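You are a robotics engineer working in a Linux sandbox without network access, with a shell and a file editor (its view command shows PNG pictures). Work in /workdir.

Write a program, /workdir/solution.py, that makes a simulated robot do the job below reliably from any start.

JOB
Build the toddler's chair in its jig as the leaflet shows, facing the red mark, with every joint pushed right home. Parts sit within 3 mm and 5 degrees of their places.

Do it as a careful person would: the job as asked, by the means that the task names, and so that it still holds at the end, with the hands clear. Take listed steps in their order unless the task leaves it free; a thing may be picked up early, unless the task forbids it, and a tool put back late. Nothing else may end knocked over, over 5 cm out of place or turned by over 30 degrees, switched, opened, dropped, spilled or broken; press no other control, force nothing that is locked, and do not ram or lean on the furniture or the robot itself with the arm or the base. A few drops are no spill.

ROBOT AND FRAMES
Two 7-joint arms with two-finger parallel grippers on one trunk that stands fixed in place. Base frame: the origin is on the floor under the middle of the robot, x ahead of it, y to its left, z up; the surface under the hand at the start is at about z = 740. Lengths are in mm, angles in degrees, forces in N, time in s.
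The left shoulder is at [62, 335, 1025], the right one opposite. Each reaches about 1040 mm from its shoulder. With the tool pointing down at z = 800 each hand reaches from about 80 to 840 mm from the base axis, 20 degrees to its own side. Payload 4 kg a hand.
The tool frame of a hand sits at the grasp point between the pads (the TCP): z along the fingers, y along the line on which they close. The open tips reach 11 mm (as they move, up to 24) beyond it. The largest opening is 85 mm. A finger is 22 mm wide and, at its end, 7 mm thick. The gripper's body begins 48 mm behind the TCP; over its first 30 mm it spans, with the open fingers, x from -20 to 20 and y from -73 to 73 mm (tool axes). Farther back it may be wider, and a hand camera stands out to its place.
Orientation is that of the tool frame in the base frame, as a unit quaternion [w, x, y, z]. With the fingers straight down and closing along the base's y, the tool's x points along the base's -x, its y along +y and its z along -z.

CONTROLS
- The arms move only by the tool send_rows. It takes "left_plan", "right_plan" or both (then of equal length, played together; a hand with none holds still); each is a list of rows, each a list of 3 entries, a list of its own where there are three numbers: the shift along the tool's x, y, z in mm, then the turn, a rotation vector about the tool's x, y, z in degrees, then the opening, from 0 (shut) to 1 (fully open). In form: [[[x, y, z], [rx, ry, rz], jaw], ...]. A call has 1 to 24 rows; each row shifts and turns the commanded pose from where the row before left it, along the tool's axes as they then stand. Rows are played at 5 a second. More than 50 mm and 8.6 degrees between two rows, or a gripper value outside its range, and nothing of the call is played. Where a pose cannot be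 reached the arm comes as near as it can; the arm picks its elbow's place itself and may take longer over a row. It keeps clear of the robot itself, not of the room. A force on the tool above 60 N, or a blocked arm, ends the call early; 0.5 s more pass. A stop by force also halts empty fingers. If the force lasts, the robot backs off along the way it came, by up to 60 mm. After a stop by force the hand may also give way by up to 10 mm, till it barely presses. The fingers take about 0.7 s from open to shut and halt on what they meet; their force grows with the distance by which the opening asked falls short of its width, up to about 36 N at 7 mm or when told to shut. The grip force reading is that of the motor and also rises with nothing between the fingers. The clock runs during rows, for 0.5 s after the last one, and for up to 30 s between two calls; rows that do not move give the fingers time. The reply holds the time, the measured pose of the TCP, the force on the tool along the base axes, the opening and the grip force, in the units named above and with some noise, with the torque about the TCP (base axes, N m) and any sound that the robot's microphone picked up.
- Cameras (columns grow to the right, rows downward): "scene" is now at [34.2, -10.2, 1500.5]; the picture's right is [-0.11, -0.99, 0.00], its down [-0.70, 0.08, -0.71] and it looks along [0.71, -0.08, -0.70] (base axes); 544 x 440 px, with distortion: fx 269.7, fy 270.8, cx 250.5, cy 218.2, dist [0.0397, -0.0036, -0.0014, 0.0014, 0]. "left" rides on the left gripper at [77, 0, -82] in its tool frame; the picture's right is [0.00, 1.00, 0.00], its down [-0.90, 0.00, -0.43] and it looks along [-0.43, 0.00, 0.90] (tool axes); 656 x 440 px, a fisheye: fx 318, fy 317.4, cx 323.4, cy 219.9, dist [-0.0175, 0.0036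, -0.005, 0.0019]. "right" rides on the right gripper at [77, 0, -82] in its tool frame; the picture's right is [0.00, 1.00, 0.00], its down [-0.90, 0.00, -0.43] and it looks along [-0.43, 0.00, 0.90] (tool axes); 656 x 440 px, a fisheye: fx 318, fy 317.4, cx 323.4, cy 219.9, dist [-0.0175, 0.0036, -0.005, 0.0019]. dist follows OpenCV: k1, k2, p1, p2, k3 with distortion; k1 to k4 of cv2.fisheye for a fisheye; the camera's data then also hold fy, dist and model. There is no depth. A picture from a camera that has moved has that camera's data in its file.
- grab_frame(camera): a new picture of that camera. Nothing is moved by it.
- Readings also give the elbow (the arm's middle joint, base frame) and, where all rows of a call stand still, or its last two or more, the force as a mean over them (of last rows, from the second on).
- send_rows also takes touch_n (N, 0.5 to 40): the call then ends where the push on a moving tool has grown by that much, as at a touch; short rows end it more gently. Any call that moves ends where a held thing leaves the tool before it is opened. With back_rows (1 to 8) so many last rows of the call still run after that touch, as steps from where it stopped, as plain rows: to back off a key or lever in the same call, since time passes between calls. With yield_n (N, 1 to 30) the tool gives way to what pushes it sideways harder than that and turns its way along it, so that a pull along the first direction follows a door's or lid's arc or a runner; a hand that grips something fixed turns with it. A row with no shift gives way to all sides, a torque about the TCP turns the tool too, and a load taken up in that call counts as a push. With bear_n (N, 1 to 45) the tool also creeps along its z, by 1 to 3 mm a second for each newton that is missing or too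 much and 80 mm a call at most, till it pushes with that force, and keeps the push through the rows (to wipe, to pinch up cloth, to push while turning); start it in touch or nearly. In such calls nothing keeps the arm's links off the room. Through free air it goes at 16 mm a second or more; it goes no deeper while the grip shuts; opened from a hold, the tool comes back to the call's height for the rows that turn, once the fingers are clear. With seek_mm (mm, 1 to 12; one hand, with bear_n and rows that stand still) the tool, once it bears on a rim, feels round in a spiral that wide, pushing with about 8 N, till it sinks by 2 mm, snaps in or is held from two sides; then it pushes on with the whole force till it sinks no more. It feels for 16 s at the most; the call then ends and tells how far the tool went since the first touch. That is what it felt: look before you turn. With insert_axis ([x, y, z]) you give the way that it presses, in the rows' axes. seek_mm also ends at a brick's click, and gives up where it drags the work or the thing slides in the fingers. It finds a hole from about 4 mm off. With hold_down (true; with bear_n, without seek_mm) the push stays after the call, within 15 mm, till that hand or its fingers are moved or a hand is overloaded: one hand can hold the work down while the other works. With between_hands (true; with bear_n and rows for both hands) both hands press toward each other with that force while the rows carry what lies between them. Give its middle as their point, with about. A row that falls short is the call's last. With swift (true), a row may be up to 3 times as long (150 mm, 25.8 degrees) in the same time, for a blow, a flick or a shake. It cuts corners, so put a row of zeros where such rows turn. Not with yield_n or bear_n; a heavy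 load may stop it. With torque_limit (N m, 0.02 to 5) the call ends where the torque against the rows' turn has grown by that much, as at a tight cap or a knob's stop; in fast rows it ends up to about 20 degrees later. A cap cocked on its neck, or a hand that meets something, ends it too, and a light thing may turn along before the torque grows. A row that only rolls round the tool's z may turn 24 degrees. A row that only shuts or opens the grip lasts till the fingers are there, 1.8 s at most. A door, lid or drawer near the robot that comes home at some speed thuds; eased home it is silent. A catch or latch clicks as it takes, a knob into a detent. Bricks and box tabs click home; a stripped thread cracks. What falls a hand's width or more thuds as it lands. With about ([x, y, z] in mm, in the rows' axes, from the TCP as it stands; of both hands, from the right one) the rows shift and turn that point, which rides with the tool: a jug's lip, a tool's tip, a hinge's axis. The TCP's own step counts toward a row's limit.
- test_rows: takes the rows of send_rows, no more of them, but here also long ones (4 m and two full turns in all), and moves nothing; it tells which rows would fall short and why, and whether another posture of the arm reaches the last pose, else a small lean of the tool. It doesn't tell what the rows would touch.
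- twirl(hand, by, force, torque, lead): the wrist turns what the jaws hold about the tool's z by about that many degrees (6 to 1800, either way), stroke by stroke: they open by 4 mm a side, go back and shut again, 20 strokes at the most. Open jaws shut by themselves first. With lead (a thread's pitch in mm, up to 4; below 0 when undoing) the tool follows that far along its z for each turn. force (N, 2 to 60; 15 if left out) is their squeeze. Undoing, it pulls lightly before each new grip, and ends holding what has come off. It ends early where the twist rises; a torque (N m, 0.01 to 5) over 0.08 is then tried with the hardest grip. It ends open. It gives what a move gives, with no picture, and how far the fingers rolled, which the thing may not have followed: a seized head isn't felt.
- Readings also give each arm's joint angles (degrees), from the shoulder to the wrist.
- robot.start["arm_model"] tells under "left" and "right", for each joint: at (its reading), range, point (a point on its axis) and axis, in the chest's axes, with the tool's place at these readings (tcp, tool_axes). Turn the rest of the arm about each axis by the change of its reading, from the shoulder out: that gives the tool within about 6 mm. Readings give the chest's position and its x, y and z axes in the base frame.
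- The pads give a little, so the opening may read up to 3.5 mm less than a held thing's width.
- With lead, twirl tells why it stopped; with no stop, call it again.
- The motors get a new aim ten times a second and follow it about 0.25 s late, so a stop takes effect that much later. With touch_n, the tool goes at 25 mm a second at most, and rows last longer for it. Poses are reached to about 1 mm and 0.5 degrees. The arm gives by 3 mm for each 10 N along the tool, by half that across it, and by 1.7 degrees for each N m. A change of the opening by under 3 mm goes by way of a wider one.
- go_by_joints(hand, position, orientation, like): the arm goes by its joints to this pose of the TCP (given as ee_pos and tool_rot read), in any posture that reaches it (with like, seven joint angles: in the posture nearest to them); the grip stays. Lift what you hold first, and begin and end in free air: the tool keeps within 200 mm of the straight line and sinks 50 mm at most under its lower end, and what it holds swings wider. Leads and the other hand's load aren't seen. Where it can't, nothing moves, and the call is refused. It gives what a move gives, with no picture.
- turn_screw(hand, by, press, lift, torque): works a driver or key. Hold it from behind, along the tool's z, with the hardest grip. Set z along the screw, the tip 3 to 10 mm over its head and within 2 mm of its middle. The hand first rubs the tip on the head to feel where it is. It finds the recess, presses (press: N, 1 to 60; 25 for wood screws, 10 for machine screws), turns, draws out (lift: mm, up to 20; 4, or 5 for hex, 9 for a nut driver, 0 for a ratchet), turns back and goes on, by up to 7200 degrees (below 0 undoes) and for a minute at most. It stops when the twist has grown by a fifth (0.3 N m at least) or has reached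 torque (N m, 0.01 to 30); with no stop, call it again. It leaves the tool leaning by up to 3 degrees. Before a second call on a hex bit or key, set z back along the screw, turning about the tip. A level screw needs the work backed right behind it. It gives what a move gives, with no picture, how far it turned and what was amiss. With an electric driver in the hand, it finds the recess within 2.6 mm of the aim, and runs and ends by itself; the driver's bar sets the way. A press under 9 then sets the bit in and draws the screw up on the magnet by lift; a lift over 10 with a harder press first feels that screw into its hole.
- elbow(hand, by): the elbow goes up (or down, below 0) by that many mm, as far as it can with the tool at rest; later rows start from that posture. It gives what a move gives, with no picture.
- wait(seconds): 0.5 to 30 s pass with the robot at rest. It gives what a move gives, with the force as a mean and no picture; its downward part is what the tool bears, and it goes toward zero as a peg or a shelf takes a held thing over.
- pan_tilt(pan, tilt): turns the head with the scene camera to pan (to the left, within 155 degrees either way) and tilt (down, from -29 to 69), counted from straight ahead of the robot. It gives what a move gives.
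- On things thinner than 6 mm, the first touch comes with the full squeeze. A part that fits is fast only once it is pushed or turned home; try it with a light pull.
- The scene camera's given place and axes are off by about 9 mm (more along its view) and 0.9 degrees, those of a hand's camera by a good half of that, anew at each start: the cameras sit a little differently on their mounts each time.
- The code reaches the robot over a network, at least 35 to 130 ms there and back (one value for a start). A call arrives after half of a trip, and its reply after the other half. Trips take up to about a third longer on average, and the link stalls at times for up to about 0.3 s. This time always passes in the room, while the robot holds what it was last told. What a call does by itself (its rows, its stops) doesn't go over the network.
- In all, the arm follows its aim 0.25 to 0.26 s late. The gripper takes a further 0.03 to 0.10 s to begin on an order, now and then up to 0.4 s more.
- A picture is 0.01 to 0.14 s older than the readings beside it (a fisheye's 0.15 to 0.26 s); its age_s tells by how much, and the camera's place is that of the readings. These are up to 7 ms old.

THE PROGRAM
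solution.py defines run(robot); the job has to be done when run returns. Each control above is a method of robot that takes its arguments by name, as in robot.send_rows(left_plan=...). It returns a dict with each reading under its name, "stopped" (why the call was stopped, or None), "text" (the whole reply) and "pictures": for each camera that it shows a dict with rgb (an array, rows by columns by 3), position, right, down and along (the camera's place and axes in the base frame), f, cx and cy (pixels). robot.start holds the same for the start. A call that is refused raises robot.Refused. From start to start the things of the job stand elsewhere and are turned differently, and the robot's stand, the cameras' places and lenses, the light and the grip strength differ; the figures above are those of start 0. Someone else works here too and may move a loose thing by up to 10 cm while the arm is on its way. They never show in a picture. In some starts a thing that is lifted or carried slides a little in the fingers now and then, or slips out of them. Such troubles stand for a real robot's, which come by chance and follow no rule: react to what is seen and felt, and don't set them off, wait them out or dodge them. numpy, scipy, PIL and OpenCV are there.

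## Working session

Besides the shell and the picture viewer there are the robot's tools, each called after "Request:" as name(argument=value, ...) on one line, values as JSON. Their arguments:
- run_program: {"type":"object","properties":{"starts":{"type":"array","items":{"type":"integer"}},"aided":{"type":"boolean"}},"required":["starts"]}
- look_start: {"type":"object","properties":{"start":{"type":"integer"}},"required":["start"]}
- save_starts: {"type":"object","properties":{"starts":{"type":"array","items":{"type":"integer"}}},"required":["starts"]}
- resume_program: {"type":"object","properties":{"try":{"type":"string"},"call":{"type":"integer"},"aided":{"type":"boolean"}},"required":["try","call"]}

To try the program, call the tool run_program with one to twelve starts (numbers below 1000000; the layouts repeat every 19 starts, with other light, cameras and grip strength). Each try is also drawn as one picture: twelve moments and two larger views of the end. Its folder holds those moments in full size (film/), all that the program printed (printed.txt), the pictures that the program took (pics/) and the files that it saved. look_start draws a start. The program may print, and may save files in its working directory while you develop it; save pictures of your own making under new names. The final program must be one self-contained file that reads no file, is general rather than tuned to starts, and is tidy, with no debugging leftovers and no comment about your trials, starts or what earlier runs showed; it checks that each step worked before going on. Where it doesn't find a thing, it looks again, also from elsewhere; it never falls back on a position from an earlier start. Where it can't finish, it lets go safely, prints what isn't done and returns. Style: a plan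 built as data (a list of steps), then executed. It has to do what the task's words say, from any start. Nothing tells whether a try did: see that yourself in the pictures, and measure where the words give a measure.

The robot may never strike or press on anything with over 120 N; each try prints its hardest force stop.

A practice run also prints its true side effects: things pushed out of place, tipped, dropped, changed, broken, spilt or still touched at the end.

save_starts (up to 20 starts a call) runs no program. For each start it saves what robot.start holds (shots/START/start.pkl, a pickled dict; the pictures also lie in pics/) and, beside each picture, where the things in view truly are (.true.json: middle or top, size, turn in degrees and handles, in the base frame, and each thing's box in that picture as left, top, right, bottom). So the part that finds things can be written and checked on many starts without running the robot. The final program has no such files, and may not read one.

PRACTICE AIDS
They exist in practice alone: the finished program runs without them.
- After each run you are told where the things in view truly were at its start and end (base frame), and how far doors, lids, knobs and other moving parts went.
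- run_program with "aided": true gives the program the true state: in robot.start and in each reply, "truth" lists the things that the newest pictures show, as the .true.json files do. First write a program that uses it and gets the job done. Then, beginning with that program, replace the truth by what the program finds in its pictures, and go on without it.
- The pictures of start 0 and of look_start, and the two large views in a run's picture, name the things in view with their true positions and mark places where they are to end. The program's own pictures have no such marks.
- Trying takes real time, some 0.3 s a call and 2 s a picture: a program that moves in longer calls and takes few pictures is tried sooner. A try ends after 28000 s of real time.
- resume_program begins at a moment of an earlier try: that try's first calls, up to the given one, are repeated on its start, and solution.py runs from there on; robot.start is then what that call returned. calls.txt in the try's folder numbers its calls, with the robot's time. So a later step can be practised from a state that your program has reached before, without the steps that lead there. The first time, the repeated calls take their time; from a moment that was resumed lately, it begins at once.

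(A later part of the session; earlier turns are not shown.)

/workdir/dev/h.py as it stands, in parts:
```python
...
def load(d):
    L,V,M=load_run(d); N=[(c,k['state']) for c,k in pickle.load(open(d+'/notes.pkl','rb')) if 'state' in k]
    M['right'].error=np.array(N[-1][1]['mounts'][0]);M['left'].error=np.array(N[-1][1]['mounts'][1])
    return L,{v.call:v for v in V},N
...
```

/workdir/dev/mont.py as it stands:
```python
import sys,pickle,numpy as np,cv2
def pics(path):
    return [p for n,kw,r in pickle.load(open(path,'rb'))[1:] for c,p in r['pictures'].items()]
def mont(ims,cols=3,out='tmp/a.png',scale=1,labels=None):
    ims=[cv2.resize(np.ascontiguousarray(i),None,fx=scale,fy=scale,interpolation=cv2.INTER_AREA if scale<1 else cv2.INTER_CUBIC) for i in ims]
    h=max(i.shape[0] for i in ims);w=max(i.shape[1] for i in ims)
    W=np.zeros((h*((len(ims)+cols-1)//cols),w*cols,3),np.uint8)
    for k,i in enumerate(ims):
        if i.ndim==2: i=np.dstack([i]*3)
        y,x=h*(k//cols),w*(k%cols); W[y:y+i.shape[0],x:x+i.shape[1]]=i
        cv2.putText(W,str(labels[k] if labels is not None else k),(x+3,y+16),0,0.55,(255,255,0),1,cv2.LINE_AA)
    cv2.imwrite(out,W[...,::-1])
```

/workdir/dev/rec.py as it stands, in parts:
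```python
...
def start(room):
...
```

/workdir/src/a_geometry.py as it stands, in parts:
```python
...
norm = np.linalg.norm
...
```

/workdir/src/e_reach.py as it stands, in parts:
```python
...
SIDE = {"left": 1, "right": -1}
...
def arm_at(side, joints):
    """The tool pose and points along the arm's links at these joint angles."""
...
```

Request:
run_program(starts=[3,14,0,18], aided=true)

```text
start 3: the program ran to its end; ended at 2695 s after 1491 calls; force stops 0; side effects: tc post1 is still touched; picture: runs/017_start3/film.png
truly, at the start (base frame, mm): slotted leg middle [454.0, -16.0, 805.0], turned -77.0 degrees; slotted leg middle [493.0, -186.0, 805.0], turned -53.0 degrees; slotted leg middle [739.0, -331.0, 805.0], turned 33.0 degrees; slotted leg middle [474.0, -286.0, 805.0], turned 132.0 degrees; plain rail middle [585.0, -267.0, 757.0], turned -109.0 degrees; plain rail middle [487.0, -414.0, 757.0], turned -83.0 degrees; pinned rail middle [669.0, -269.0, 765.0], turned 101.0 degrees; pinned rail middle [692.0, -530.0, 765.0], turned -1.0 degrees; seat board middle [479.0, 312.0, 748.0], turned -89.0 degrees; seat board middle [575.0, 316.0, 748.0], turned -94.0 degrees; seat board middle [679.0, 365.0, 748.0], turned 101.0 degrees; seat board middle [785.0, 374.0, 748.0], turned 91.0 degrees; square peg middle [595.0, -430.0, 793.0], turned -90.0 degrees; square peg middle [650.0, -430.0, 793.0], turned -90.0 degrees; grooved post middle [725.0, -430.0, 844.0], turned -90.0 degrees; grooved post middle [790.0, -430.0, 844.0], turned 90.0 degrees
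truly, at the end (base frame, mm): slotted leg middle [535.0, -90.0, 823.0], turned 0.0 degrees; slotted leg middle [725.0, -90.0, 823.0], turned 90.0 degrees; slotted leg middle [535.0, 100.0, 823.0], turned -90.0 degrees; plain rail middle [725.0, 5.0, 871.0], turned -90.0 degrees; plain rail middle [535.0, 5.0, 871.0], turned -90.0 degrees; pinned rail middle [630.0, 100.0, 879.0], turned 180.0 degrees; pinned rail middle [630.0, -90.0, 879.0], turned 0.0 degrees; seat board middle [725.0, 74.0, 896.0], turned -90.0 degrees; seat board middle [599.0, 5.0, 896.0], turned -90.0 degrees; seat board middle [662.0, 5.0, 896.0], turned 90.0 degrees; seat board middle [536.0, 5.0, 896.0], turned 90.0 degrees; square peg middle [535.0, 101.0, 881.0], turned -90.0 degrees; square peg middle [535.0, -90.0, 881.0], turned 0.0 degrees; grooved post middle [276.0, -305.0, 1039.0], turned -137.0 degrees; grooved post middle [789.0, -429.0, 844.0], turned 90.0 degrees; ladder slat middle [822.0, -229.0, 767.0], turned -80.0 degrees
[98] TROUBLE front left leg: the leg slipped out of the fingers 
[108] FOUND leg [657.4  14.3 777.3] [ 114.1  -44.4 -100.7] lean 90 [0.79, 526.99]
[489] TROUBLE left post: the post does not go into its place 
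[589] TROUBLE left post: the post does not go into its place 
[690] TROUBLE left post: the post does not go into its place 
[791] TROUBLE left post: the post does not go into its place 
[893] TROUBLE left post: the post does not go into its place 
[993] TROUBLE left post: the post does not go into its place 
[1093] TROUBLE left post: the post does not go into its place 
[1106] TROUBLE left post: the parts do not lie as they were last seen 
[1197] TROUBLE left post: the post does not go into its place 
[1301] TROUBLE left post: the post does not go into its place 
[1388] TROUBLE left post: the post does not go into its place 
[1490] TROUBLE left post: the post does not go into its place 
NOT DONE ['left post', 'right post', 'lowest slat', 'middle slat', 'highest slat', 'top rail']
real 2186 in calls 1986 cpu 176

start 14: the program ran to its end; ended at 262 s after 125 calls; force stops 0; side effects: tc leg2 is still touched; picture: runs/017_start14/film.png
truly, at the start (base frame, mm): slotted leg middle [508.0, -199.0, 805.0], turned 96.0 degrees; slotted leg middle [605.0, -539.0, 805.0], turned -156.0 degrees; slotted leg middle [518.0, -536.0, 805.0], turned -94.0 degrees; slotted leg middle [503.0, -334.0, 805.0], turned 138.0 degrees; plain rail middle [573.0, -278.0, 757.0], turned -84.0 degrees; plain rail middle [655.0, -233.0, 757.0], turned -89.0 degrees; pinned rail middle [837.0, -66.0, 765.0], turned -85.0 degrees; pinned rail middle [711.0, -275.0, 765.0], turned -77.0 degrees; seat board middle [501.0, 379.0, 748.0], turned -91.0 degrees; seat board middle [593.0, 354.0, 748.0], turned -87.0 degrees; seat board middle [686.0, 305.0, 748.0], turned -97.0 degrees; seat board middle [782.0, 315.0, 748.0], turned -89.0 degrees; square peg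 middle [552.0, -424.0, 793.0], turned -86.0 degrees; square peg middle [607.0, -420.0, 793.0], turned -86.0 degrees; grooved post middle [681.0, -415.0, 844.0], turned -86.0 degrees; grooved post middle [746.0, -410.0, 844.0], turned 94.0 degrees
truly, at the end (base frame, mm): slotted leg middle [725.0, 100.0, 823.0], turned 180.0 degrees; slotted leg middle [302.0, -324.0, 1056.0], turned 161.0 degrees; slotted leg middle [535.0, 100.0, 823.0], turned -90.0 degrees; slotted leg middle [725.0, -90.0, 823.0], turned 90.0 degrees; plain rail middle [573.0, -278.0, 757.0], turned -84.0 degrees; plain rail middle [655.0, -233.0, 757.0], turned -89.0 degrees; pinned rail middle [837.0, -66.0, 765.0], turned -85.0 degrees; pinned rail middle [711.0, -275.0, 765.0], turned -77.0 degrees; seat board middle [501.0, 379.0, 748.0], turned -91.0 degrees; seat board middle [593.0, 354.0, 748.0], turned -87.0 degrees; seat board middle [686.0, 305.0, 748.0], turned -97.0 degrees; seat board middle [782.0, 315.0, 748.0], turned -89.0 degrees; square peg middle [552.0, -424.0, 793.0], turned -86.0 degrees; square peg middle [607.0, -420.0, 793.0], turned -86.0 degrees; grooved post middle [681.0, -415.0, 844.0], turned -86.0 degrees; grooved post middle [746.0, -410.0, 844.0], turned 94.0 degrees
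[124] TROUBLE front right leg: stopped (right hand): the arm was blocked; the commanded pose is now the measured one 
[124] TROUBLE front right leg: there is no place to set down the leg 
[124] TROUBLE front right leg: there is no place to set down the leg 
[124] TROUBLE front right leg: there is no place to set down the leg 
[124] TROUBLE front right leg: there is no place to set down the leg 
[124] TROUBLE front right leg: there is no place to set down the leg 
[124] TROUBLE front right leg: there is no place to set down the leg 
[124] TROUBLE front right leg: there is no place to set down the leg 
[124] TROUBLE front right leg: there is no place to set down the leg 
[124] TROUBLE front right leg: there is no place to set down the leg 
[124] TROUBLE front right leg: there is no place to set down the leg 
[124] TROUBLE front right leg: there is no place to set down the leg 
NOT DONE ['front right leg', 'back rail', 'front rail', 'left rail', 'right rail', 'rear middle board', 'front middle board', 'back board', 'front board', 'left peg', 'right peg', 'left post', 'right post', 'lowest slat', 'middle slat', 'highest slat', 'top rail']
real 225 in calls 136 cpu 55

start 0: the program ran to its end; ended at 522 s after 249 calls; force stops 0; side effects: none; picture: runs/017_start0/film.png
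truly, at the start (base frame, mm): slotted leg middle [433.0, -223.0, 805.0], turned -44.0 degrees; slotted leg middle [459.0, -314.0, 805.0], turned 180.0 degrees; slotted leg middle [461.0, -416.0, 805.0], turned -139.0 degrees; slotted leg middle [581.0, -570.0, 805.0], turned -89.0 degrees; plain rail middle [520.0, -289.0, 757.0], turned 91.0 degrees; plain rail middle [575.0, -325.0, 757.0], turned -93.0 degrees; pinned rail middle [856.0, -79.0, 765.0], turned 13.0 degrees; pinned rail middle [634.0, -318.0, 765.0], turned -100.0 degrees; seat board middle [454.0, 283.0, 748.0], turned -87.0 degrees; seat board middle [539.0, 269.0, 748.0], turned -90.0 degrees; seat board middle [623.0, 260.0, 748.0], turned -88.0 degrees; seat board middle [728.0, 226.0, 748.0], turned -90.0 degrees; square peg middle [595.0, -482.0, 793.0], turned -83.0 degrees; square peg middle [650.0, -476.0, 793.0], turned -83.0 degrees; grooved post middle [724.0, -466.0, 844.0], turned -83.0 degrees; grooved post middle [788.0, -458.0, 844.0], turned 97.0 degrees
truly, at the end (base frame, mm): slotted leg middle [485.0, 50.0, 823.0], turned -90.0 degrees; slotted leg middle [675.0, -140.0, 823.0], turned 90.0 degrees; slotted leg middle [675.0, 50.0, 823.0], turned -180.0 degrees; slotted leg middle [485.0, -140.0, 823.0], turned 0.0 degrees; plain rail middle [485.0, -45.0, 871.0], turned 90.0 degrees; plain rail middle [675.0, -45.0, 871.0], turned -90.0 degrees; pinned rail middle [810.0, -76.0, 749.0], turned 23.0 degrees; pinned rail middle [580.0, 50.0, 879.0], turned 0.0 degrees; seat board middle [454.0, 283.0, 748.0], turned -87.0 degrees; seat board middle [539.0, 269.0, 748.0], turned -90.0 degrees; seat board middle [623.0, 260.0, 748.0], turned -88.0 degrees; seat board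 middle [728.0, 226.0, 748.0], turned -90.0 degrees; square peg middle [595.0, -482.0, 793.0], turned -83.0 degrees; square peg middle [650.0, -476.0, 793.0], turned -83.0 degrees; grooved post middle [724.0, -466.0, 844.0], turned -83.0 degrees; grooved post middle [788.0, -458.0, 844.0], turned 97.0 degrees
[149] TROUBLE back rail: the plain rail slipped out of the fingers thud
[162] FOUND plain rail [ 623.1 -214.6  769.9] [ -36.2  -93.9 -181.9] lean 9 [0.76, 511.09]
[235] TROUBLE right rail: the pinned rail slipped out of the fingers thud
[248] FOUND pinned rail [809.9 -75.5 749.8] [  -5.4   18.2 -193.7] lean 90 [0.81, 776.25]
[248] TROUBLE right rail: no hand can bring a pinned rail to its place 
[248] TROUBLE right rail: no hand can bring a pinned rail to its place 
[248] TROUBLE right rail: no hand can bring a pinned rail to its place 
[248] TROUBLE right rail: no hand can bring a pinned rail to its place 
[248] TROUBLE right rail: no hand can bring a pinned rail to its place 
[248] TROUBLE right rail: no hand can bring a pinned rail to its place 
[248] TROUBLE right rail: no hand can bring a pinned rail to its place 
[248] TROUBLE right rail: no hand can bring a pinned rail to its place 
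[248] TROUBLE right rail: no hand can bring a pinned rail to its place 
[248] TROUBLE right rail: no hand can bring a pinned rail to its place 
NOT DONE ['right rail', 'rear middle board', 'front middle board', 'back board', 'front board', 'left peg', 'right peg', 'left post', 'right post', 'lowest slat', 'middle slat', 'highest slat', 'top rail']
real 433 in calls 259 cpu 140

start 18: the program ran to its end; ended at 945 s after 459 calls; force stops 0; side effects: tc peg1 on the floor; picture: runs/017_start18/film.png
truly, at the start (base frame, mm): slotted leg middle [406.0, -218.0, 805.0], turned 76.0 degrees; slotted leg middle [404.0, -283.0, 805.0], turned -151.0 degrees; slotted leg middle [403.0, -357.0, 805.0], turned -97.0 degrees; slotted leg middle [447.0, -428.0, 805.0], turned 2.0 degrees; plain rail middle [469.0, -286.0, 757.0], turned -81.0 degrees; plain rail middle [525.0, -252.0, 757.0], turned -94.0 degrees; pinned rail middle [588.0, -233.0, 765.0], turned -74.0 degrees; pinned rail middle [910.0, -251.0, 765.0], turned -161.0 degrees; seat board middle [389.0, 335.0, 748.0], turned -90.0 degrees; seat board middle [485.0, 290.0, 748.0], turned -86.0 degrees; seat board middle [585.0, 349.0, 748.0], turned -96.0 degrees; seat board middle [676.0, 285.0, 748.0], turned -90.0 degrees; square peg middle [531.0, -449.0, 793.0], turned -83.0 degrees; square peg middle [585.0, -442.0, 793.0], turned -83.0 degrees; grooved post middle [660.0, -434.0, 844.0], turned -83.0 degrees; grooved post middle [724.0, -426.0, 844.0], turned 97.0 degrees
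truly, at the end (base frame, mm): slotted leg middle [435.0, -90.0, 823.0], turned 0.0 degrees; slotted leg middle [625.0, 100.0, 823.0], turned -180.0 degrees; slotted leg middle [435.0, 100.0, 823.0], turned -90.0 degrees; slotted leg middle [625.0, -90.0, 823.0], turned 90.0 degrees; plain rail middle [435.0, 5.0, 871.0], turned -90.0 degrees; pinned rail middle [530.0, -90.0, 879.0], turned -180.0 degrees; seat board middle [625.0, 5.0, 896.0], turned -90.0 degrees; seat board middle [498.0, 5.0, 896.0], turned -90.0 degrees; seat board middle [562.0, 5.0, 896.0], turned -90.0 degrees; seat board middle [435.0, 5.0, 896.0], turned -90.0 degrees; square peg middle [91.0, -229.0, 6.0], turned -58.0 degrees; square peg middle [436.0, 100.0, 881.0], turned 1.0 degrees; grooved post middle [660.0, -434.0, 844.0], turned -83.0 degrees; grooved post middle [724.0, -426.0, 844.0], turned 97.0 degrees; ladder slat middle [663.0, -275.0, 767.0], turned -96.0 degrees; ladder slat middle [707.0, -270.0, 767.0], turned -95.0 degrees
[58] TROUBLE back left leg: the leg slipped out of the fingers 
[71] FOUND leg [717.5 -96.1 759.6] [  95.7 -166.8 -151.1] lean 90 [0.7, 583.77]
[307] TROUBLE back board: the board slipped out of the fingers thud
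[328] FOUND board [450.  333.5 747.7] [  60.3   -2.8 -201.9] lean 0 [0.7, 927.58]
[392] TROUBLE left peg: the peg slipped out of the fingers thud, thud
[431] FOUND peg [832.5 -11.5 749.9] [ 376.3  -86.  -217.4] lean 88 [0.85, 69.17]
[452] TROUBLE right peg: no hand can bring a peg to its place 
[452] TROUBLE right peg: no hand can bring a peg to its place 
[452] TROUBLE right peg: no hand can bring a peg to its place 
[452] TROUBLE right peg: no hand can bring a peg to its place 
[452] TROUBLE right peg: no hand can bring a peg to its place 
[452] TROUBLE right peg: no hand can bring a peg to its place 
[452] TROUBLE right peg: no hand can bring a peg to its place 
[452] TROUBLE right peg: no hand can bring a peg to its place 
[452] TROUBLE right peg: no hand can bring a peg to its place 
[452] TROUBLE right peg: no hand can bring a peg to its place 
[452] TROUBLE right peg: no hand can bring a peg to its place 
[452] TROUBLE right peg: no hand can bring a peg to its place 
NOT DONE ['right peg', 'left post', 'right post', 'lowest slat', 'middle slat', 'highest slat', 'top rail']
real 794 in calls 481 cpu 265
```

```bash
cd /workdir; export OMP_NUM_THREADS=1; awk -F'[][]' '$2>=310 && $2<=430' runs/017_start3/notes.txt | cut -c1-170; grep -v "no place" runs/017_start14/notes.txt | tail -9| cut -c1-170; cat > tmp/q.py <<'E'
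exec(open('dev/h.py').read())
L=pickle.load(open('runs/017_start3/log.pkl','rb'))
last=None
for i,(n,kw,r) in enumerate(L[:450]):
    for t in r.get('truth') or []:
        if t['name']=='seat board' and t['centre'][0]>700 and t['centre'][2]==896 and t['centre']!=last: last=t['centre']; print(i,last)
L=pickle.load(open('runs/017_start14/log.pkl','rb'))
for i in range(117,126):
    n,kw,r=L[i]
    if 'time_s' in r: print(i,n,r['right_ee_pos'],r['right_ft_force'],r['right_joint angles'],r['right_elbow'],np.array(kw.get('like',[])),np.array(kw.get('position',[])))
E
python tmp/q.py
```

```text
[317] held 56.5 [ 0.2  0.1 -1.1  0.2 -0.  -0.6] [0.44, 0.35, 0.34, 0.31] true [ 0.7 69.8  1.6] tilt 0
[319] in False [ 0.1  0.1 12.8  0.1 -0.1 -0. ] 13.0 [-1.   0.2 -1.2]
[325] placed [-0.2  0.9 -0.1 -0.   0.  -0. ] [0.64, 0.6] true [-62.8  -0.2   0.6] tilt 0
[328] pushed True 10 [-0.  -0.3 -0.3]
[329] == front board [785.3 374.  748. ] l s5/0 r5 g1.5 e9
[334] seen [-0.3  0.2 -0.   0.   0.  -0. ] [0.8, 344.22]
[339] rolled 56.7 56.7
[343] held 56.7 [-0.6  0.2 -1.   0.4  0.  -0.2] [0.58, 0.61, 0.63, 0.63] true [ 0.4 -0.5  0.9] tilt 5
[345] in False [-0.1 -1.   8.6  0.2  0.   0.1] 9.0 [ 0.6  0.2 -1.6]
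[351] placed [ 0.2 -0.4 -0.1 -0.1 -0.   0.1] [0.62, 0.72] true [ 1.2 -1.1  0.6] tilt 0
[354] pushed True 0 [-0.3  0.4  0.3]
[355] == left peg [ 595.1 -430.3  793. ] r s0/0 r0 g2 e13
[359] seen [-0.6 -0.2  0.  -0.  -0.   0.8] [0.68, 53.34]
[368] held 12.2 [ 0.   0.3 -0.6  0.3  0.  -0. ] [0.71, 0.71, 0.71, 0.61] true [0.4 0.3 0.6] tilt 0
[370] in False [ 0.  -0.4 11.8  0.2 -0.1 -0. ] 12.7 [ 0.4  0.2 -0.4]
[375] pushed True 0 [0.3 0.4 0.4]
[376] == right peg [ 650.2 -430.3  793. ] r s0/0 r0 g0 e20
[381] seen [-0.1  0.4  0.  -0.  -0.  -1. ] [0.59, 65.79]
[390] held 11.9 [ 0.  -0.5  0.3 -0.7  0.1 -0. ] [0.73, 0.73, 0.6, 0.62] true [0.4 0.7 0.1] tilt 1
[392] in False [ 0.5  0.  20.8 -0.1  0.2  0.1] 20.4 [0.9 0.1 0. ]
[397] pushed True 0 [1.  0.5 0.3]
[398] == left post [ 725.2 -430.2  844.5] r s37/37 r0 g0 e0
[402] seen [ 0.2  0.7  0.  -0.  -0.   0.3] [0.62, 134.34]
[412] held 28.0 [-0.1 -0.  -0.8 -0.  -0.  -0.1] [0.64, 0.64, 0.65, 0.65] true [-0.3  0.   1.1] tilt 0
[414] in True [-0.8  0.5 45.6  0.  -0.2  0.2] 0.0 [-1.4 -0.5  0.4]
[426] held 28.0 [-0.5 -0.3  0.3 -0.1  0.2  0. ] [0.71, 0.71, 0.72, 0.72] true [-0.5 -0.3  0.8] tilt 0
[429] aside [ 0.1 -3.9  0. ]
[430] in True [-1.  -4.1 45.8  0.1 -0.3  0.3] 0.0 [ 0.2 -0.1  0.3]
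[92] placed [ 0.2 -0.3 -0.   0.  -0.   0. ] [0.67, 0.69] true [0.6 0.2 0.6] tilt 0
[92] == front left leg [ 517.9 -536.7  805. ] r s0/0 r0 g0 e0
[96] seen [ 0.1  0.1  0.   0.  -0.   0.4] [0.73, 225.3]
[105] held 38.0 [ 0.1  0.8  0.3  0.4 -0.1 -0. ] [0.67, 0.68, 0.7, 0.7] true [ 0.5  0.6 -0.5] tilt 0
[107] in True [ 0.2 -0.5  0.7  0.1  0.  -0.2] 0.0 [ 1.  -0.2  0.4]
[113] placed [ 0.4 -1.4  0.2  0.  -0.  -0. ] [0.66, 0.74] true [0.5 0.1 0.6] tilt 0
[113] == front right leg [ 604.7 -539.8  805. ] r s7/7 r0 g0 e0
[117] seen [0.5 0.2 0.  0.  0.  0.5] [0.74, 242.99]
[124] TROUBLE front right leg: stopped (right hand): the arm was blocked; the commanded pose is now the measured one 
320 [725.0, 74.0, 896.0]
118 send_rows [603.9, -538.3, 946.2] [-0.2, -0.4, 0.6] [-18.0, 37.8, 0.0, 71.6, 6.3, 65.6, 128.8] [302.7, -416.5, 1359.1] [] []
119 go_by_joints [603.7, -538.5, 905.2] [-0.5, -0.4, 0.1] [-18.1, 40.0, -0.1, 75.4, 6.7, 59.7, 128.0] [317.2, -418.5, 1345.9] [-17.98  40.11  -0.    75.14   6.51  59.95 128.25] [ 604.23 -538.58  905.68]
120 send_rows [604.9, -537.9, 850.3] [-0.3, -0.3, -0.7] [-18.2, 43.8, -0.3, 79.1, 7.5, 52.2, 127.2] [334.9, -427.7, 1327.4] [] []
121 send_rows [604.9, -538.2, 852.0] [0.1, 0.3, 0.3] [-18.2, 43.7, -0.4, 79.0, 7.5, 52.4, 127.2] [334.1, -424.9, 1329.5] [] []
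122 send_rows [604.4, -538.2, 852.0] [0.4, -0.9, 0.8] [-18.3, 43.7, -0.5, 79.2, 7.6, 52.2, 127.5] [333.8, -425.1, 1328.3] [] []
123 send_rows [605.1, -539.4, 895.6] [0.2, 0.0, -1.1] [-18.8, 40.8, -1.1, 75.9, 7.5, 58.4, 128.2] [318.2, -423.6, 1343.3] [] []
124 go_by_joints [598.7, -510.9, 991.4] [0.8, -0.2, -1.0] [-21.9, 43.6, -1.9, 52.2, -3.2, 90.6, 71.4] [326.1, -445.1, 1327.5] [ -7.46   6.47   5.39  83.66  13.63  64.21 -73.94] [ 529.11 -502.45 1172.03]
125 go_by_joints [299.8, -329.6, 1102.3] [-0.2, -0.8, -0.5] [0.0, -10.1, 0.4, 105.0, -0.1, 85.0, 71.8] [-15.6, -334.3, 1437.2] [ -0.  -10.    0.  105.    0.   85.   71.4] [ 300.03 -330.   1102.31]
```

View /workdir/runs/017_start14/film.png

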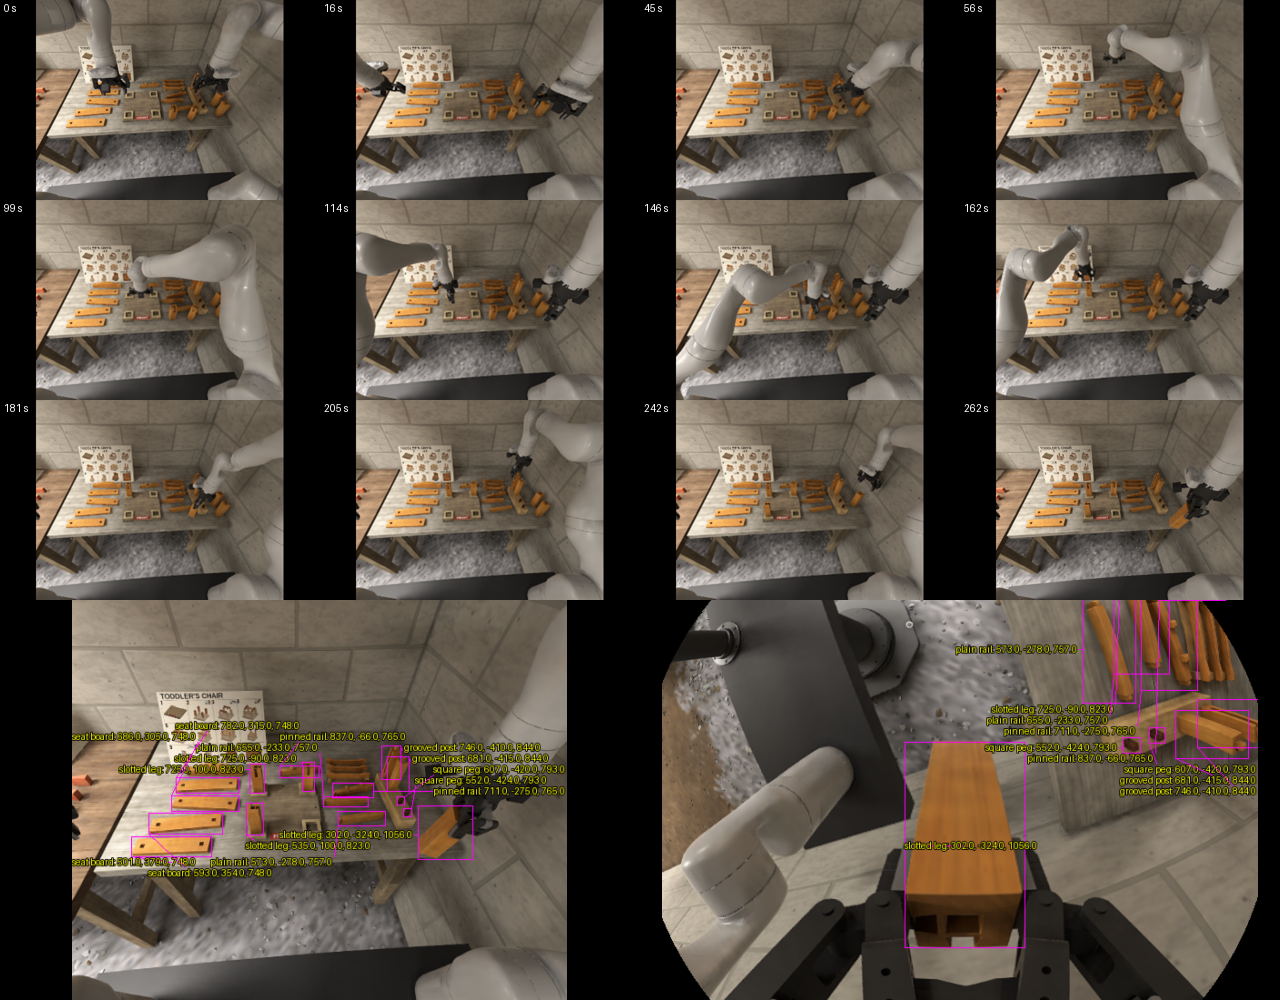

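```bash
cd /workdir; export OMP_NUM_THREADS=1; cat > tmp/q.py <<'E'
exec(open('dev/h.py').read())
R=[]
for d in sorted(glob.glob('runs/01[3-7]*/log.pkl')):
    last=None
    for i,(n,kw,r) in enumerate(pickle.load(open(d,'rb'))):
        if n=='go_by_joints':
            h=kw['hand']; a=np.array(last[h+'_joint angles']); b=np.array(r[h+'_joint angles']); l=np.array(kw['like'])
            P=np.array([arm_at(SIDE[h],a+(l-a)*s)[0][:3,3] for s in np.linspace(0,1,11)])
            R.append((d[5:-8],i,r['time_s']-last['time_s'],abs(l-a),abs(b-l).max(),norm(np.diff(P,axis=0),axis=1).sum(),min(P[0,2],P[-1,2])-P[:,2].min(),r['text'],a,l))
        if 'time_s' in r: last=r
print(len(R)); 
import re,collections
print(R[50][7][:700])
print([x[7][:600] for x in R if x[0]=='017_start14' and x[1]==124])
print(sorted([(round(x[4],1),x[0],x[1]) for x in R])[-6:])
pickle.dump(R,open('tmp/gbj.pkl','wb'))
for x in sorted(R,key=lambda x:-x[3].max())[:25]: print(x[0],x[1],round(x[2],1),x[3].round(),round(x[5]),round(x[6]))
E
python tmp/q.py
```

```text
1271
time_s: 297.5
left_ee_pos: [285.3, 412.0, 1102.4]
left_tool_rot: [0.002, 0.964, -0.266, -0.001]
left_ft_force: [0.1, 0.0, -0.1]
left_torque: [0.0, -0.02, -0.01]
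left_opening: 85.0
left_gripper_force: 0.1
left_joint angles: [-18.6, -9.9, 1.5, 104.9, 0.1, 85.2, 50.8]
left_elbow: [-9.2, 313.6, 1439.3]
right_ee_pos: [624.4, 4.9, 952.5]
right_tool_rot: [-0.001, -0.706, 0.708, -0.001]
right_ft_force: [-0.2, 0.5, -0.8]
right_torque: [0.01, 0.03, -0.03]
right_opening: 17.8
right_gripper_force: 32.5
right_joint angles: [30.4, 54.4, -0.8, 37.0, 0.7, 88.6, -121.0]
right_elbow: [357.6, -163.8, 1267.8]
chest position: [0.1, 0.1, 1024.8]
chest axes: [[1.0, 0.0, 0.0], [0.0, 1.0, 0.0], [0.0, 0.0, 1.0]]
head
['time_s: 258.2\nleft_ee_pos: [285.6, 412.0, 1102.1]\nleft_tool_rot: [-0.001, 0.941, 0.339, 0.0]\nleft_ft_force: [0.0, -0.7, 0.7]\nleft_torque: [0.03, 0.0, 0.01]\nleft_opening: 85.1\nleft_gripper_force: 0.0\nleft_joint angles: [-18.9, -10.1, 0.9, 105.1, 0.3, 84.9, -19.9]\nleft_elbow: [-11.5, 311.6, 1437.5]\nright_ee_pos: [598.7, -510.9, 991.4]\nright_tool_rot: [-0.067, 0.901, 0.428, -0.011]\nright_ft_force: [0.8, -0.2, -1.0]\nright_torque: [-0.04, -0.01, -0.02]\nright_opening: 38.1\nright_gripper_force: 29.8\nright_joint angles: [-21.9, 43.6, -1.9, 52.2, -3.2, 90.6, 71.4]\nright_elbow: [326.1, -445.1, 1327.5]\nt']
[(np.float64(9.7), '017_start3', 1293), (np.float64(9.8), '017_start18', 58), (np.float64(9.8), '017_start3', 1482), (np.float64(10.3), '017_start14', 15), (np.float64(18.9), '017_start0', 149), (np.float64(145.3), '017_start14', 124)]
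014_start16 2 12.0 [ 13.  44.   2.  21.   0.  23. 224.] 349 0
013_start16 362 12.0 [ 13.  44.   2.  21.   0.  23. 224.] 349 0
017_start3 419 12.3 [  5.  35.   2.   5.  91.  14. 219.] 427 22
017_start3 198 12.1 [ 29.  41.   1.  85.  22.  37. 217.] 517 0
017_start18 189 11.8 [ 25.  32.   3.  68.   2.  36. 213.] 348 0
013_start16 285 11.4 [ 32.  20.   3.  52.   2.  33. 211.] 343 0
017_start3 280 13.4 [ 27.  28.   3.  66.   3.  38. 211.] 343 0
013_start3 49 21.9 [ 11.  14.   2.  15.   3.   5. 204.] 153 0
017_start3 49 21.3 [ 12.  14.   2.  15.   3.   5. 204.] 152 0
017_start14 124 4.9 [ 11.  34.   6.   8.   6.   6. 202.] 293 0
017_start0 151 10.8 [ 31.  39.   0.  87.  90.  50. 199.] 254 1
017_start14 12 10.5 [ 48.  32.   0.  21.  17.  25. 194.] 419 0
017_start18 50 9.8 [ 23.  27.   1.   1.   7.  24. 181.] 226 0
016_start16 23 9.7 [ 41.  20.   2.  76. 100.  40. 179.] 247 7
014_start16 51 10.1 [  1.   0.   2.   1.   2.   1. 179.] 6 0
016_start16 94 9.6 [ 40.  23.   3.  83.  86.  55. 177.] 201 0
017_start18 60 9.7 [ 81.  23.   1.  23.  80.  41. 177.] 502 0
017_start18 73 9.3 [  2.  25.   0.   5.   8.  26. 171.] 196 0
013_start3 168 9.0 [ 14.   9.   2.  12.   1.   3. 163.] 152 0
017_start0 114 9.1 [ 67.   2.   0.   8.   0.  10. 158.] 667 0
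017_start18 273 8.6 [ 27.  18.   0.  50.   0.  31. 157.] 316 0
017_start0 2 8.6 [  8.  26.  22.  43.   1.  43. 156.] 208 0
017_start18 354 8.5 [ 25.   8.   1.  37.   1.  29. 154.] 311 0
013_start16 336 8.5 [ 28.   8.   1.  38.   1.  30. 154.] 341 0
017_start18 329 22.6 [ 35.  32.   2.  16.  20.   4. 149.] 199 0
```

```bash
cd /workdir; export OMP_NUM_THREADS=1; cat > tmp/q.py <<'E'
exec(open('dev/h.py').read())
R=pickle.load(open('tmp/gbj.pkl','rb'))
print([x[7][600:] for x in R if x[0]=='017_start14' and x[1]==124])
D=np.array([np.r_[x[3],x[5]] for x in R]);T=np.array([x[2] for x in R])
for j in range(8): print(j,np.sort(D[:,j]/np.maximum(T-0.6,0.1))[-3:])
v=np.array([np.sort(D[:,j]/np.maximum(T-0.6,0.1))[-2] for j in range(8)])
ex=T-(D/v).max(1)-0.6
print(np.percentile(ex,[10,50,75,90,95,99]))
for i in np.argsort(-ex)[:24]:
    x=R[i]; print(x[0],x[1],round(x[2],1),round(ex[i],1),x[8].round(),x[9].round(),round(x[5]))
for x in sorted(R,key=lambda x:-x[4])[:12]: print(x[0],x[1],round(x[4],1),x[9].round(),'stopped' in x[7])
E
python tmp/q.py
```

```text
['he right forearm leant on something, up to 50 N\nchest position: [-0.1, 0.1, 1024.8]\nchest axes: [[1.0, -0.0001, 0.0001], [0.0001, 1.0, -0.0002], [-0.0001, 0.0002, 1.0]]\nhead pan, tilt: [-3.6, 49.0]\nhardest press of base, trunk or arm so far: 34 N\nstops so far: 1\nstopped (right hand): the arm was blocked; the commanded pose is now the measured one']
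0 [21.93 22.54 23.6 ]
1 [20.93 21.   21.61]
2 [19.74 22.21 22.89]
3 [21.85 22.02 28.62]
4 [19.05 19.2  19.42]
5 [18.18 18.35 18.72]
6 [21.81 22.65 47.01]
7 [229.42 238.58 263.55]
[ 0.1   0.28  0.66  1.11  1.4  11.71]
017_start0 30 34.9 30.8 [ 17.  10.  -2. 103.  12.  42. -25.] [  21.   36.   -0.   86.  -11.   55. -104.] 186
017_start3 30 34.9 30.8 [ 21.  18.  -1.  92.  13.  46. -29.] [  23.   44.   -0.   71.  -10.   62. -109.] 188
017_start18 30 34.6 30.8 [ 25.   8.  -3. 106.  18.  44. -38.] [  28.   33.    0.   92.  -11.   51. -112.] 186
013_start3 30 34.8 30.7 [ 21.  18.  -1.  92.  13.  46. -29.] [  23.   44.    0.   71.  -10.   62. -109.] 189
017_start14 30 34.7 30.6 [ 22.  20.  -1.  91.  14.  47. -30.] [  23.   44.    0.   71.  -10.   62. -109.] 181
017_start0 249 33.3 30.2 [ 10.  42.  -2.  52.   7.  61. -12.] [ -0. -10.   0. 105.   0.  85. -12.] 508
017_start18 309 31.7 30.2 [ -0.   8.   1. 114.  -0.  57. -88.] [ -1.   3.  -0. 102.  -0.  75. -88.] 90
017_start18 453 33.0 30.1 [  49.   39.    1.   65.   -0.   76. -138.] [  -0.  -10.    0.  105.    0.   85. -138.] 511
013_start16 30 33.4 29.6 [ 28.   8.  -1. 106.  17.  44. -39.] [  28.   33.   -0.   92.  -11.   51. -111.] 185
017_start18 329 22.6 15.4 [ 34. -11.  -2. 125.  20.  48. -47.] [ -1.  20.   0. 108.  -0.  52. 102.] 199
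013_start3 201 17.9 12.8 [-12.  10.  -2. 103.  -6.  42.  14.] [ -7.  33.   0.  91. -27.  54. -87.] 175
013_start3 49 21.9 12.3 [32. 52. -2. 55.  1. 72. 56.] [  44.   38.    0.   71.    4.   77. -148.] 153
013_start3 302 16.5 11.8 [-13.   7.   1. 108.  -9.  41.  19.] [ -8.  35.  -0.  87. -25.  62. -74.] 181
017_start3 49 21.3 11.7 [32. 52. -2. 56.  1. 72. 56.] [  44.   38.    0.   71.    4.   77. -148.] 152
017_start0 163 15.3 11.2 [ 10.  20.  -0.  90.   7.  46. -14.] [  1.  34.   0.  84.   0.  62. -93.] 149
017_start18 72 14.4 10.9 [ 45.  36.   2.  64.  19.  63. -50.] [-20. -10.   0. 105.   0.  85. -50.] 635
017_start18 432 16.9 10.9 [ 28.   8.  -1. 106.  17.  44. -38.] [ -12.   37.   -0.   79.   -0.   64. -161.] 319
013_start16 49 13.9 10.7 [38. 41. -2. 78.  1. 60. 51.] [-20. -10.   0. 105.   0.  85.  51.] 577
013_start3 93 13.9 10.7 [ 12.  29.  -1.  76.   7.  50. -16.] [  2.  17.   0. 107.  -6.  51.  43.] 246
013_start3 223 15.7 10.6 [-12.  11.  -1. 103.  -7.  42.  16.] [ -7.  34.  -0.  90. -27.  55. -87.] 178
017_start18 49 13.3 10.2 [37. 41. -3. 78.  2. 60. 50.] [-20. -10.   0. 105.   0.  85.  50.] 577
017_start0 49 13.0 9.5 [39. 50. -1. 59.  1. 70. 50.] [-20. -10.   0. 105.   0.  85.  50.] 657
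017_start14 49 11.0 9.5 [32. 52. -2. 55.  2. 72. 56.] [48. 55. -0. 38. -4. 81. 37.] 213
017_start3 109 12.0 8.2 [ 53.  30.   2.  75.  21.  61. -59.] [-20. -10.   0. 105.   0.  85. -59.] 605
017_start14 124 145.3 [ -7.   6.   5.  84.  14.  64. -74.] True
017_start0 149 18.9 [25. 60. -0. 25. -0. 95. 65.] True
017_start14 15 10.3 [  2.  -2.   0. 117.   1.  39.  -3.] False
017_start18 58 9.8 [ 39.  60.  -0.  24.   5.  90. -39.] True
017_start3 1482 9.8 [-38.  -1.  -7. 118. -19.  70. 145.] False
017_start3 839 9.7 [-38.  -0.  -7. 118. -19.  70. 145.] False
017_start3 453 9.7 [-38.  -1.  -7. 118. -19.  70. 145.] False
017_start3 1263 9.7 [-38.  -1.  -7. 118. -19.  70. 145.] False
017_start3 943 9.7 [-38.  -0.  -7. 118. -19.  70. 145.] False
017_start3 483 9.7 [-38.  -0.  -7. 118. -19.  70. 145.] False
017_start3 1293 9.7 [-38.  -0.  -7. 118. -19.  70. 145.] False
017_start3 640 9.5 [-38.  -0.  -7. 118. -19.  70. 145.] False
```

```bash
cd /workdir; cat > solution.py <<'E'
E
cat src/[a-e]_*.py > solution.py; cat >> solution.py <<'E'
def run(robot):
    np.set_printoptions(precision=1,suppress=True,linewidth=160)
    a=np.array(robot.start['right_joint angles']); b=np.array([-7.46,6.47,5.39,83.66,13.63,64.21,-73.94]); t=[robot.start['time_s']]
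    def go(q):
        T=arm_at(-1,q)[0]
        try:
            r=robot.go_by_joints(hand='right',position=T[:3,3].tolist(),orientation=np.roll(Rotation.from_matrix(T[:3,:3]).as_quat(),1).tolist(),like=q.tolist())
            print(round(r['time_s']-t[0],1),r['right_joint angles']-q,r['stopped'],[l for l in r['text'].split('\n') if 'lean' in l or 'heard' in l]); t[0]=r['time_s']
        except robot.Refused as e: print(q,e)
    for s in np.linspace(0,1,9)[1:]: go(a+s*(b-a))
    k=np.array([45,-12,0,0,0,0,0.])
    go(b+k); go(a+k); go(b+k)
    k=np.array([15,-22,0,0,0,0,0.])
    go(b+k*[1,0,0,0,0,0,0]); go(a+k); go(b+k*[1,0,0,0,0,0,0])
E
sed -n 121,126p runs/017_start14/calls.txt
```

```text
121 249.2 s send_rows
122 250.9 s send_rows
123 253.3 s send_rows
124 258.2 s go_by_joints
125 262.4 s go_by_joints
```

Request:
resume_program(try="017_start14", call=123)

```text
start 14: the program ran to its end; ended at 297 s after 14 calls; force stops 0; side effects: tc leg2 is still touched; picture: runs/018_start14/film.png
truly, at the start (base frame, mm): slotted leg middle [508.0, -199.0, 805.0], turned 96.0 degrees; slotted leg middle [605.0, -539.0, 805.0], turned -156.0 degrees; slotted leg middle [518.0, -536.0, 805.0], turned -94.0 degrees; slotted leg middle [503.0, -334.0, 805.0], turned 138.0 degrees; plain rail middle [573.0, -278.0, 757.0], turned -84.0 degrees; plain rail middle [655.0, -233.0, 757.0], turned -89.0 degrees; pinned rail middle [837.0, -66.0, 765.0], turned -85.0 degrees; pinned rail middle [711.0, -275.0, 765.0], turned -77.0 degrees; seat board middle [501.0, 379.0, 748.0], turned -91.0 degrees; seat board middle [593.0, 354.0, 748.0], turned -87.0 degrees; seat board middle [686.0, 305.0, 748.0], turned -97.0 degrees; seat board middle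 [782.0, 315.0, 748.0], turned -89.0 degrees; square peg middle [552.0, -424.0, 793.0], turned -86.0 degrees; square peg middle [607.0, -420.0, 793.0], turned -86.0 degrees; grooved post middle [681.0, -415.0, 844.0], turned -86.0 degrees; grooved post middle [746.0, -410.0, 844.0], turned 94.0 degrees
truly, at the end (base frame, mm): slotted leg middle [725.0, 100.0, 823.0], turned 180.0 degrees; slotted leg middle [580.0, -389.0, 1133.0], turned 25.0 degrees; slotted leg middle [535.0, 100.0, 823.0], turned -90.0 degrees; slotted leg middle [725.0, -90.0, 823.0], turned 90.0 degrees; plain rail middle [573.0, -278.0, 757.0], turned -84.0 degrees; plain rail middle [655.0, -233.0, 757.0], turned -89.0 degrees; pinned rail middle [837.0, -66.0, 765.0], turned -85.0 degrees; pinned rail middle [711.0, -275.0, 765.0], turned -77.0 degrees; seat board middle [501.0, 379.0, 748.0], turned -91.0 degrees; seat board middle [593.0, 354.0, 748.0], turned -87.0 degrees; seat board middle [686.0, 305.0, 748.0], turned -97.0 degrees; seat board middle [782.0, 315.0, 748.0], turned -89.0 degrees; square peg middle [552.0, -424.0, 793.0], turned -86.0 degrees; square peg middle [607.0, -420.0, 793.0], turned -86.0 degrees; grooved post middle [681.0, -415.0, 844.0], turned -86.0 degrees; grooved post middle [746.0, -410.0, 844.0], turned 94.0 degrees
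2.0 [ 0.1 -0.1  0.4  0.1 -0.1 -0.1  0.1] None []
2.0 [ 0.2  0.1  0.4 -0.2 -0.   0.2  0.3] None []
2.0 [ 0.9 -0.   1.7 -0.  -0.8  0.   0.7] None []
2.0 [ 0.8 -0.   1.4 -0.1 -0.6  0.1  0.7] None []
2.0 [ 0.2 -0.2  0.4  0.3 -0.1 -0.2  0.2] None []
2.1 [ 0.5 -0.2  1.1  0.2 -0.7 -0.2  0.9] None []
2.0 [ 3.  -0.2  4.   0.1 -1.3 -0.1  1.2] None []
2.0 [ 4.8 -0.4  5.5  0.5 -0.7 -0.3  0.9] None []
2.6 [-4.7 -0.1 -3.8  0.1 -1.1 -0.3  1. ] None []
[ 26.2  28.8  -1.1  75.9   7.5  58.4 128.2] it found no way there; nothing moved
0.8 [-4.7 -0.1 -3.8  0.1 -1.1 -0.3  1. ] None []
2.0 [ 0.7 -0.2  1.   0.2 -0.1 -0.   0.4] None []
10.9 [-2.4  0.2 -3.3 -0.2  1.5  0.3 -1.1] None []
10.8 [ 2.5 -0.3  3.1  0.2 -0.7 -0.1  0.5] None []
```

```bash
cd /workdir; python - <<'E'
s=open('solution.py').read()
s=s[:s.index('    for s in np.linspace(0,1,9)')]+'''    for s in np.linspace(0,1,3)[1:]: go(a+s*(b-a))
    k=np.array([45,-12,0,0,0,0,0.]); A,B=a+k,b+k
    go(B); print('same'); go(A); go(A)
    for s in (0.25,0.5,0.75,0.9): print('part',s); go(B+s*(A-B)); go(B)
    print('via'); go((A+B)/2); go(A); print('back'); go(B)
    go((A+B)/2); go(B)
    print('no q7'); go(np.r_[A[:6],B[6]]); go(B)
    print('only q7'); go(np.r_[B[:6],A[6]]); go(B)
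'''
open('solution.py','w').write(s)
E
```

```text
(no output)
```

Request:
resume_program(try="017_start14", call=123)

```text
start 14: the program ran to its end; ended at 374 s after 22 calls; force stops 0; side effects: none; picture: runs/019_start14/film.png
truly, at the start (base frame, mm): slotted leg middle [508.0, -199.0, 805.0], turned 96.0 degrees; slotted leg middle [605.0, -539.0, 805.0], turned -156.0 degrees; slotted leg middle [518.0, -536.0, 805.0], turned -94.0 degrees; slotted leg middle [503.0, -334.0, 805.0], turned 138.0 degrees; plain rail middle [573.0, -278.0, 757.0], turned -84.0 degrees; plain rail middle [655.0, -233.0, 757.0], turned -89.0 degrees; pinned rail middle [837.0, -66.0, 765.0], turned -85.0 degrees; pinned rail middle [711.0, -275.0, 765.0], turned -77.0 degrees; seat board middle [501.0, 379.0, 748.0], turned -91.0 degrees; seat board middle [593.0, 354.0, 748.0], turned -87.0 degrees; seat board middle [686.0, 305.0, 748.0], turned -97.0 degrees; seat board middle [782.0, 315.0, 748.0], turned -89.0 degrees; square peg middle [552.0, -424.0, 793.0], turned -86.0 degrees; square peg middle [607.0, -420.0, 793.0], turned -86.0 degrees; grooved post middle [681.0, -415.0, 844.0], turned -86.0 degrees; grooved post middle [746.0, -410.0, 844.0], turned 94.0 degrees
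truly, at the end (base frame, mm): slotted leg middle [725.0, 100.0, 823.0], turned 180.0 degrees; slotted leg middle [698.0, -3.0, 777.0], turned -67.0 degrees; slotted leg middle [535.0, 100.0, 823.0], turned -90.0 degrees; slotted leg middle [725.0, -90.0, 823.0], turned 90.0 degrees; plain rail middle [573.0, -278.0, 757.0], turned -84.0 degrees; plain rail middle [655.0, -233.0, 757.0], turned -89.0 degrees; pinned rail middle [837.0, -66.0, 765.0], turned -85.0 degrees; pinned rail middle [711.0, -275.0, 765.0], turned -77.0 degrees; seat board middle [501.0, 379.0, 748.0], turned -91.0 degrees; seat board middle [593.0, 354.0, 748.0], turned -87.0 degrees; seat board middle [686.0, 305.0, 748.0], turned -97.0 degrees; seat board middle [782.0, 315.0, 748.0], turned -89.0 degrees; square peg middle [552.0, -424.0, 793.0], turned -86.0 degrees; square peg middle [607.0, -420.0, 793.0], turned -86.0 degrees; grooved post middle [681.0, -415.0, 844.0], turned -86.0 degrees; grooved post middle [746.0, -410.0, 844.0], turned 94.0 degrees
5.8 [ 0.   0.1  0.2 -0.1 -0.1  0.2  0.4] None []
5.8 [ 2.3 -0.3  3.1  0.2 -0.8 -0.1  1.1] None []
2.8 [-6.7  0.  -5.7 -0.1 -1.1 -0.1  0.9] None []
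same
[ 26.2  28.8  -1.1  75.9   7.5  58.4 128.2] it found no way there; nothing moved
[ 26.2  28.8  -1.1  75.9   7.5  58.4 128.2] it found no way there; nothing moved
part 0.25
3.3 [-3.5  0.  -3.7 -0.1  0.2  0.2  0. ] None []
3.3 [-1.5 -0.1 -0.9 -0.1 -0.8  0.1  1. ] None []
part 0.5
5.8 [-1.1 -0.  -1.2  0.   0.6  0.1 -0.5] None []
5.8 [-3.5 -0.1 -2.4 -0.1 -1.3 -0.   1.3] None []
part 0.75
8.3 [-1.2 -0.  -1.5 -0.   0.6  0.  -0.5] None []
8.3 [-3.7 -0.1 -3.   0.1 -0.5 -0.2  0.8] None []
part 0.9
9.9 [-0.7  0.  -1.1 -0.1  0.9  0.1 -0.7] None []
3.0 [ -8.1  36.4  -4.7 -25.   -4.7  17.8 158.6] stopped (right hand): the held thing left the tool; the commanded pose is now the measured one ['heard: thud']
via
3.7 [ 0.4 -0.1  0.9  0.2 -0.4 -0.3  0.6] None []
5.7 [-1.3  0.2 -1.9 -0.1  1.3  0.1 -1. ] None []
back
10.8 [-3.8 -0.1 -3.  -0.1 -0.9 -0.1  0.8] None []
5.8 [ 0.3 -0.   0.5  0.   0.  -0.  -0. ] None []
5.8 [-2.3  0.1 -1.8 -0.3 -0.4  0.3  0.6] None []
no q7
2.4 [ 0.3  0.1  0.8 -0.1 -0.6  0.   0.6] None []
2.3 [-1.6 -0.2 -1.3  0.1 -0.3 -0.1  0.3] None []
only q7
10.9 [ 0.4 -0.3  0.4  0.4  0.2 -0.3 -0.2] None []
10.8 [-7.   0.1 -5.7 -0.3 -1.5 -0.   1.4] None []
```

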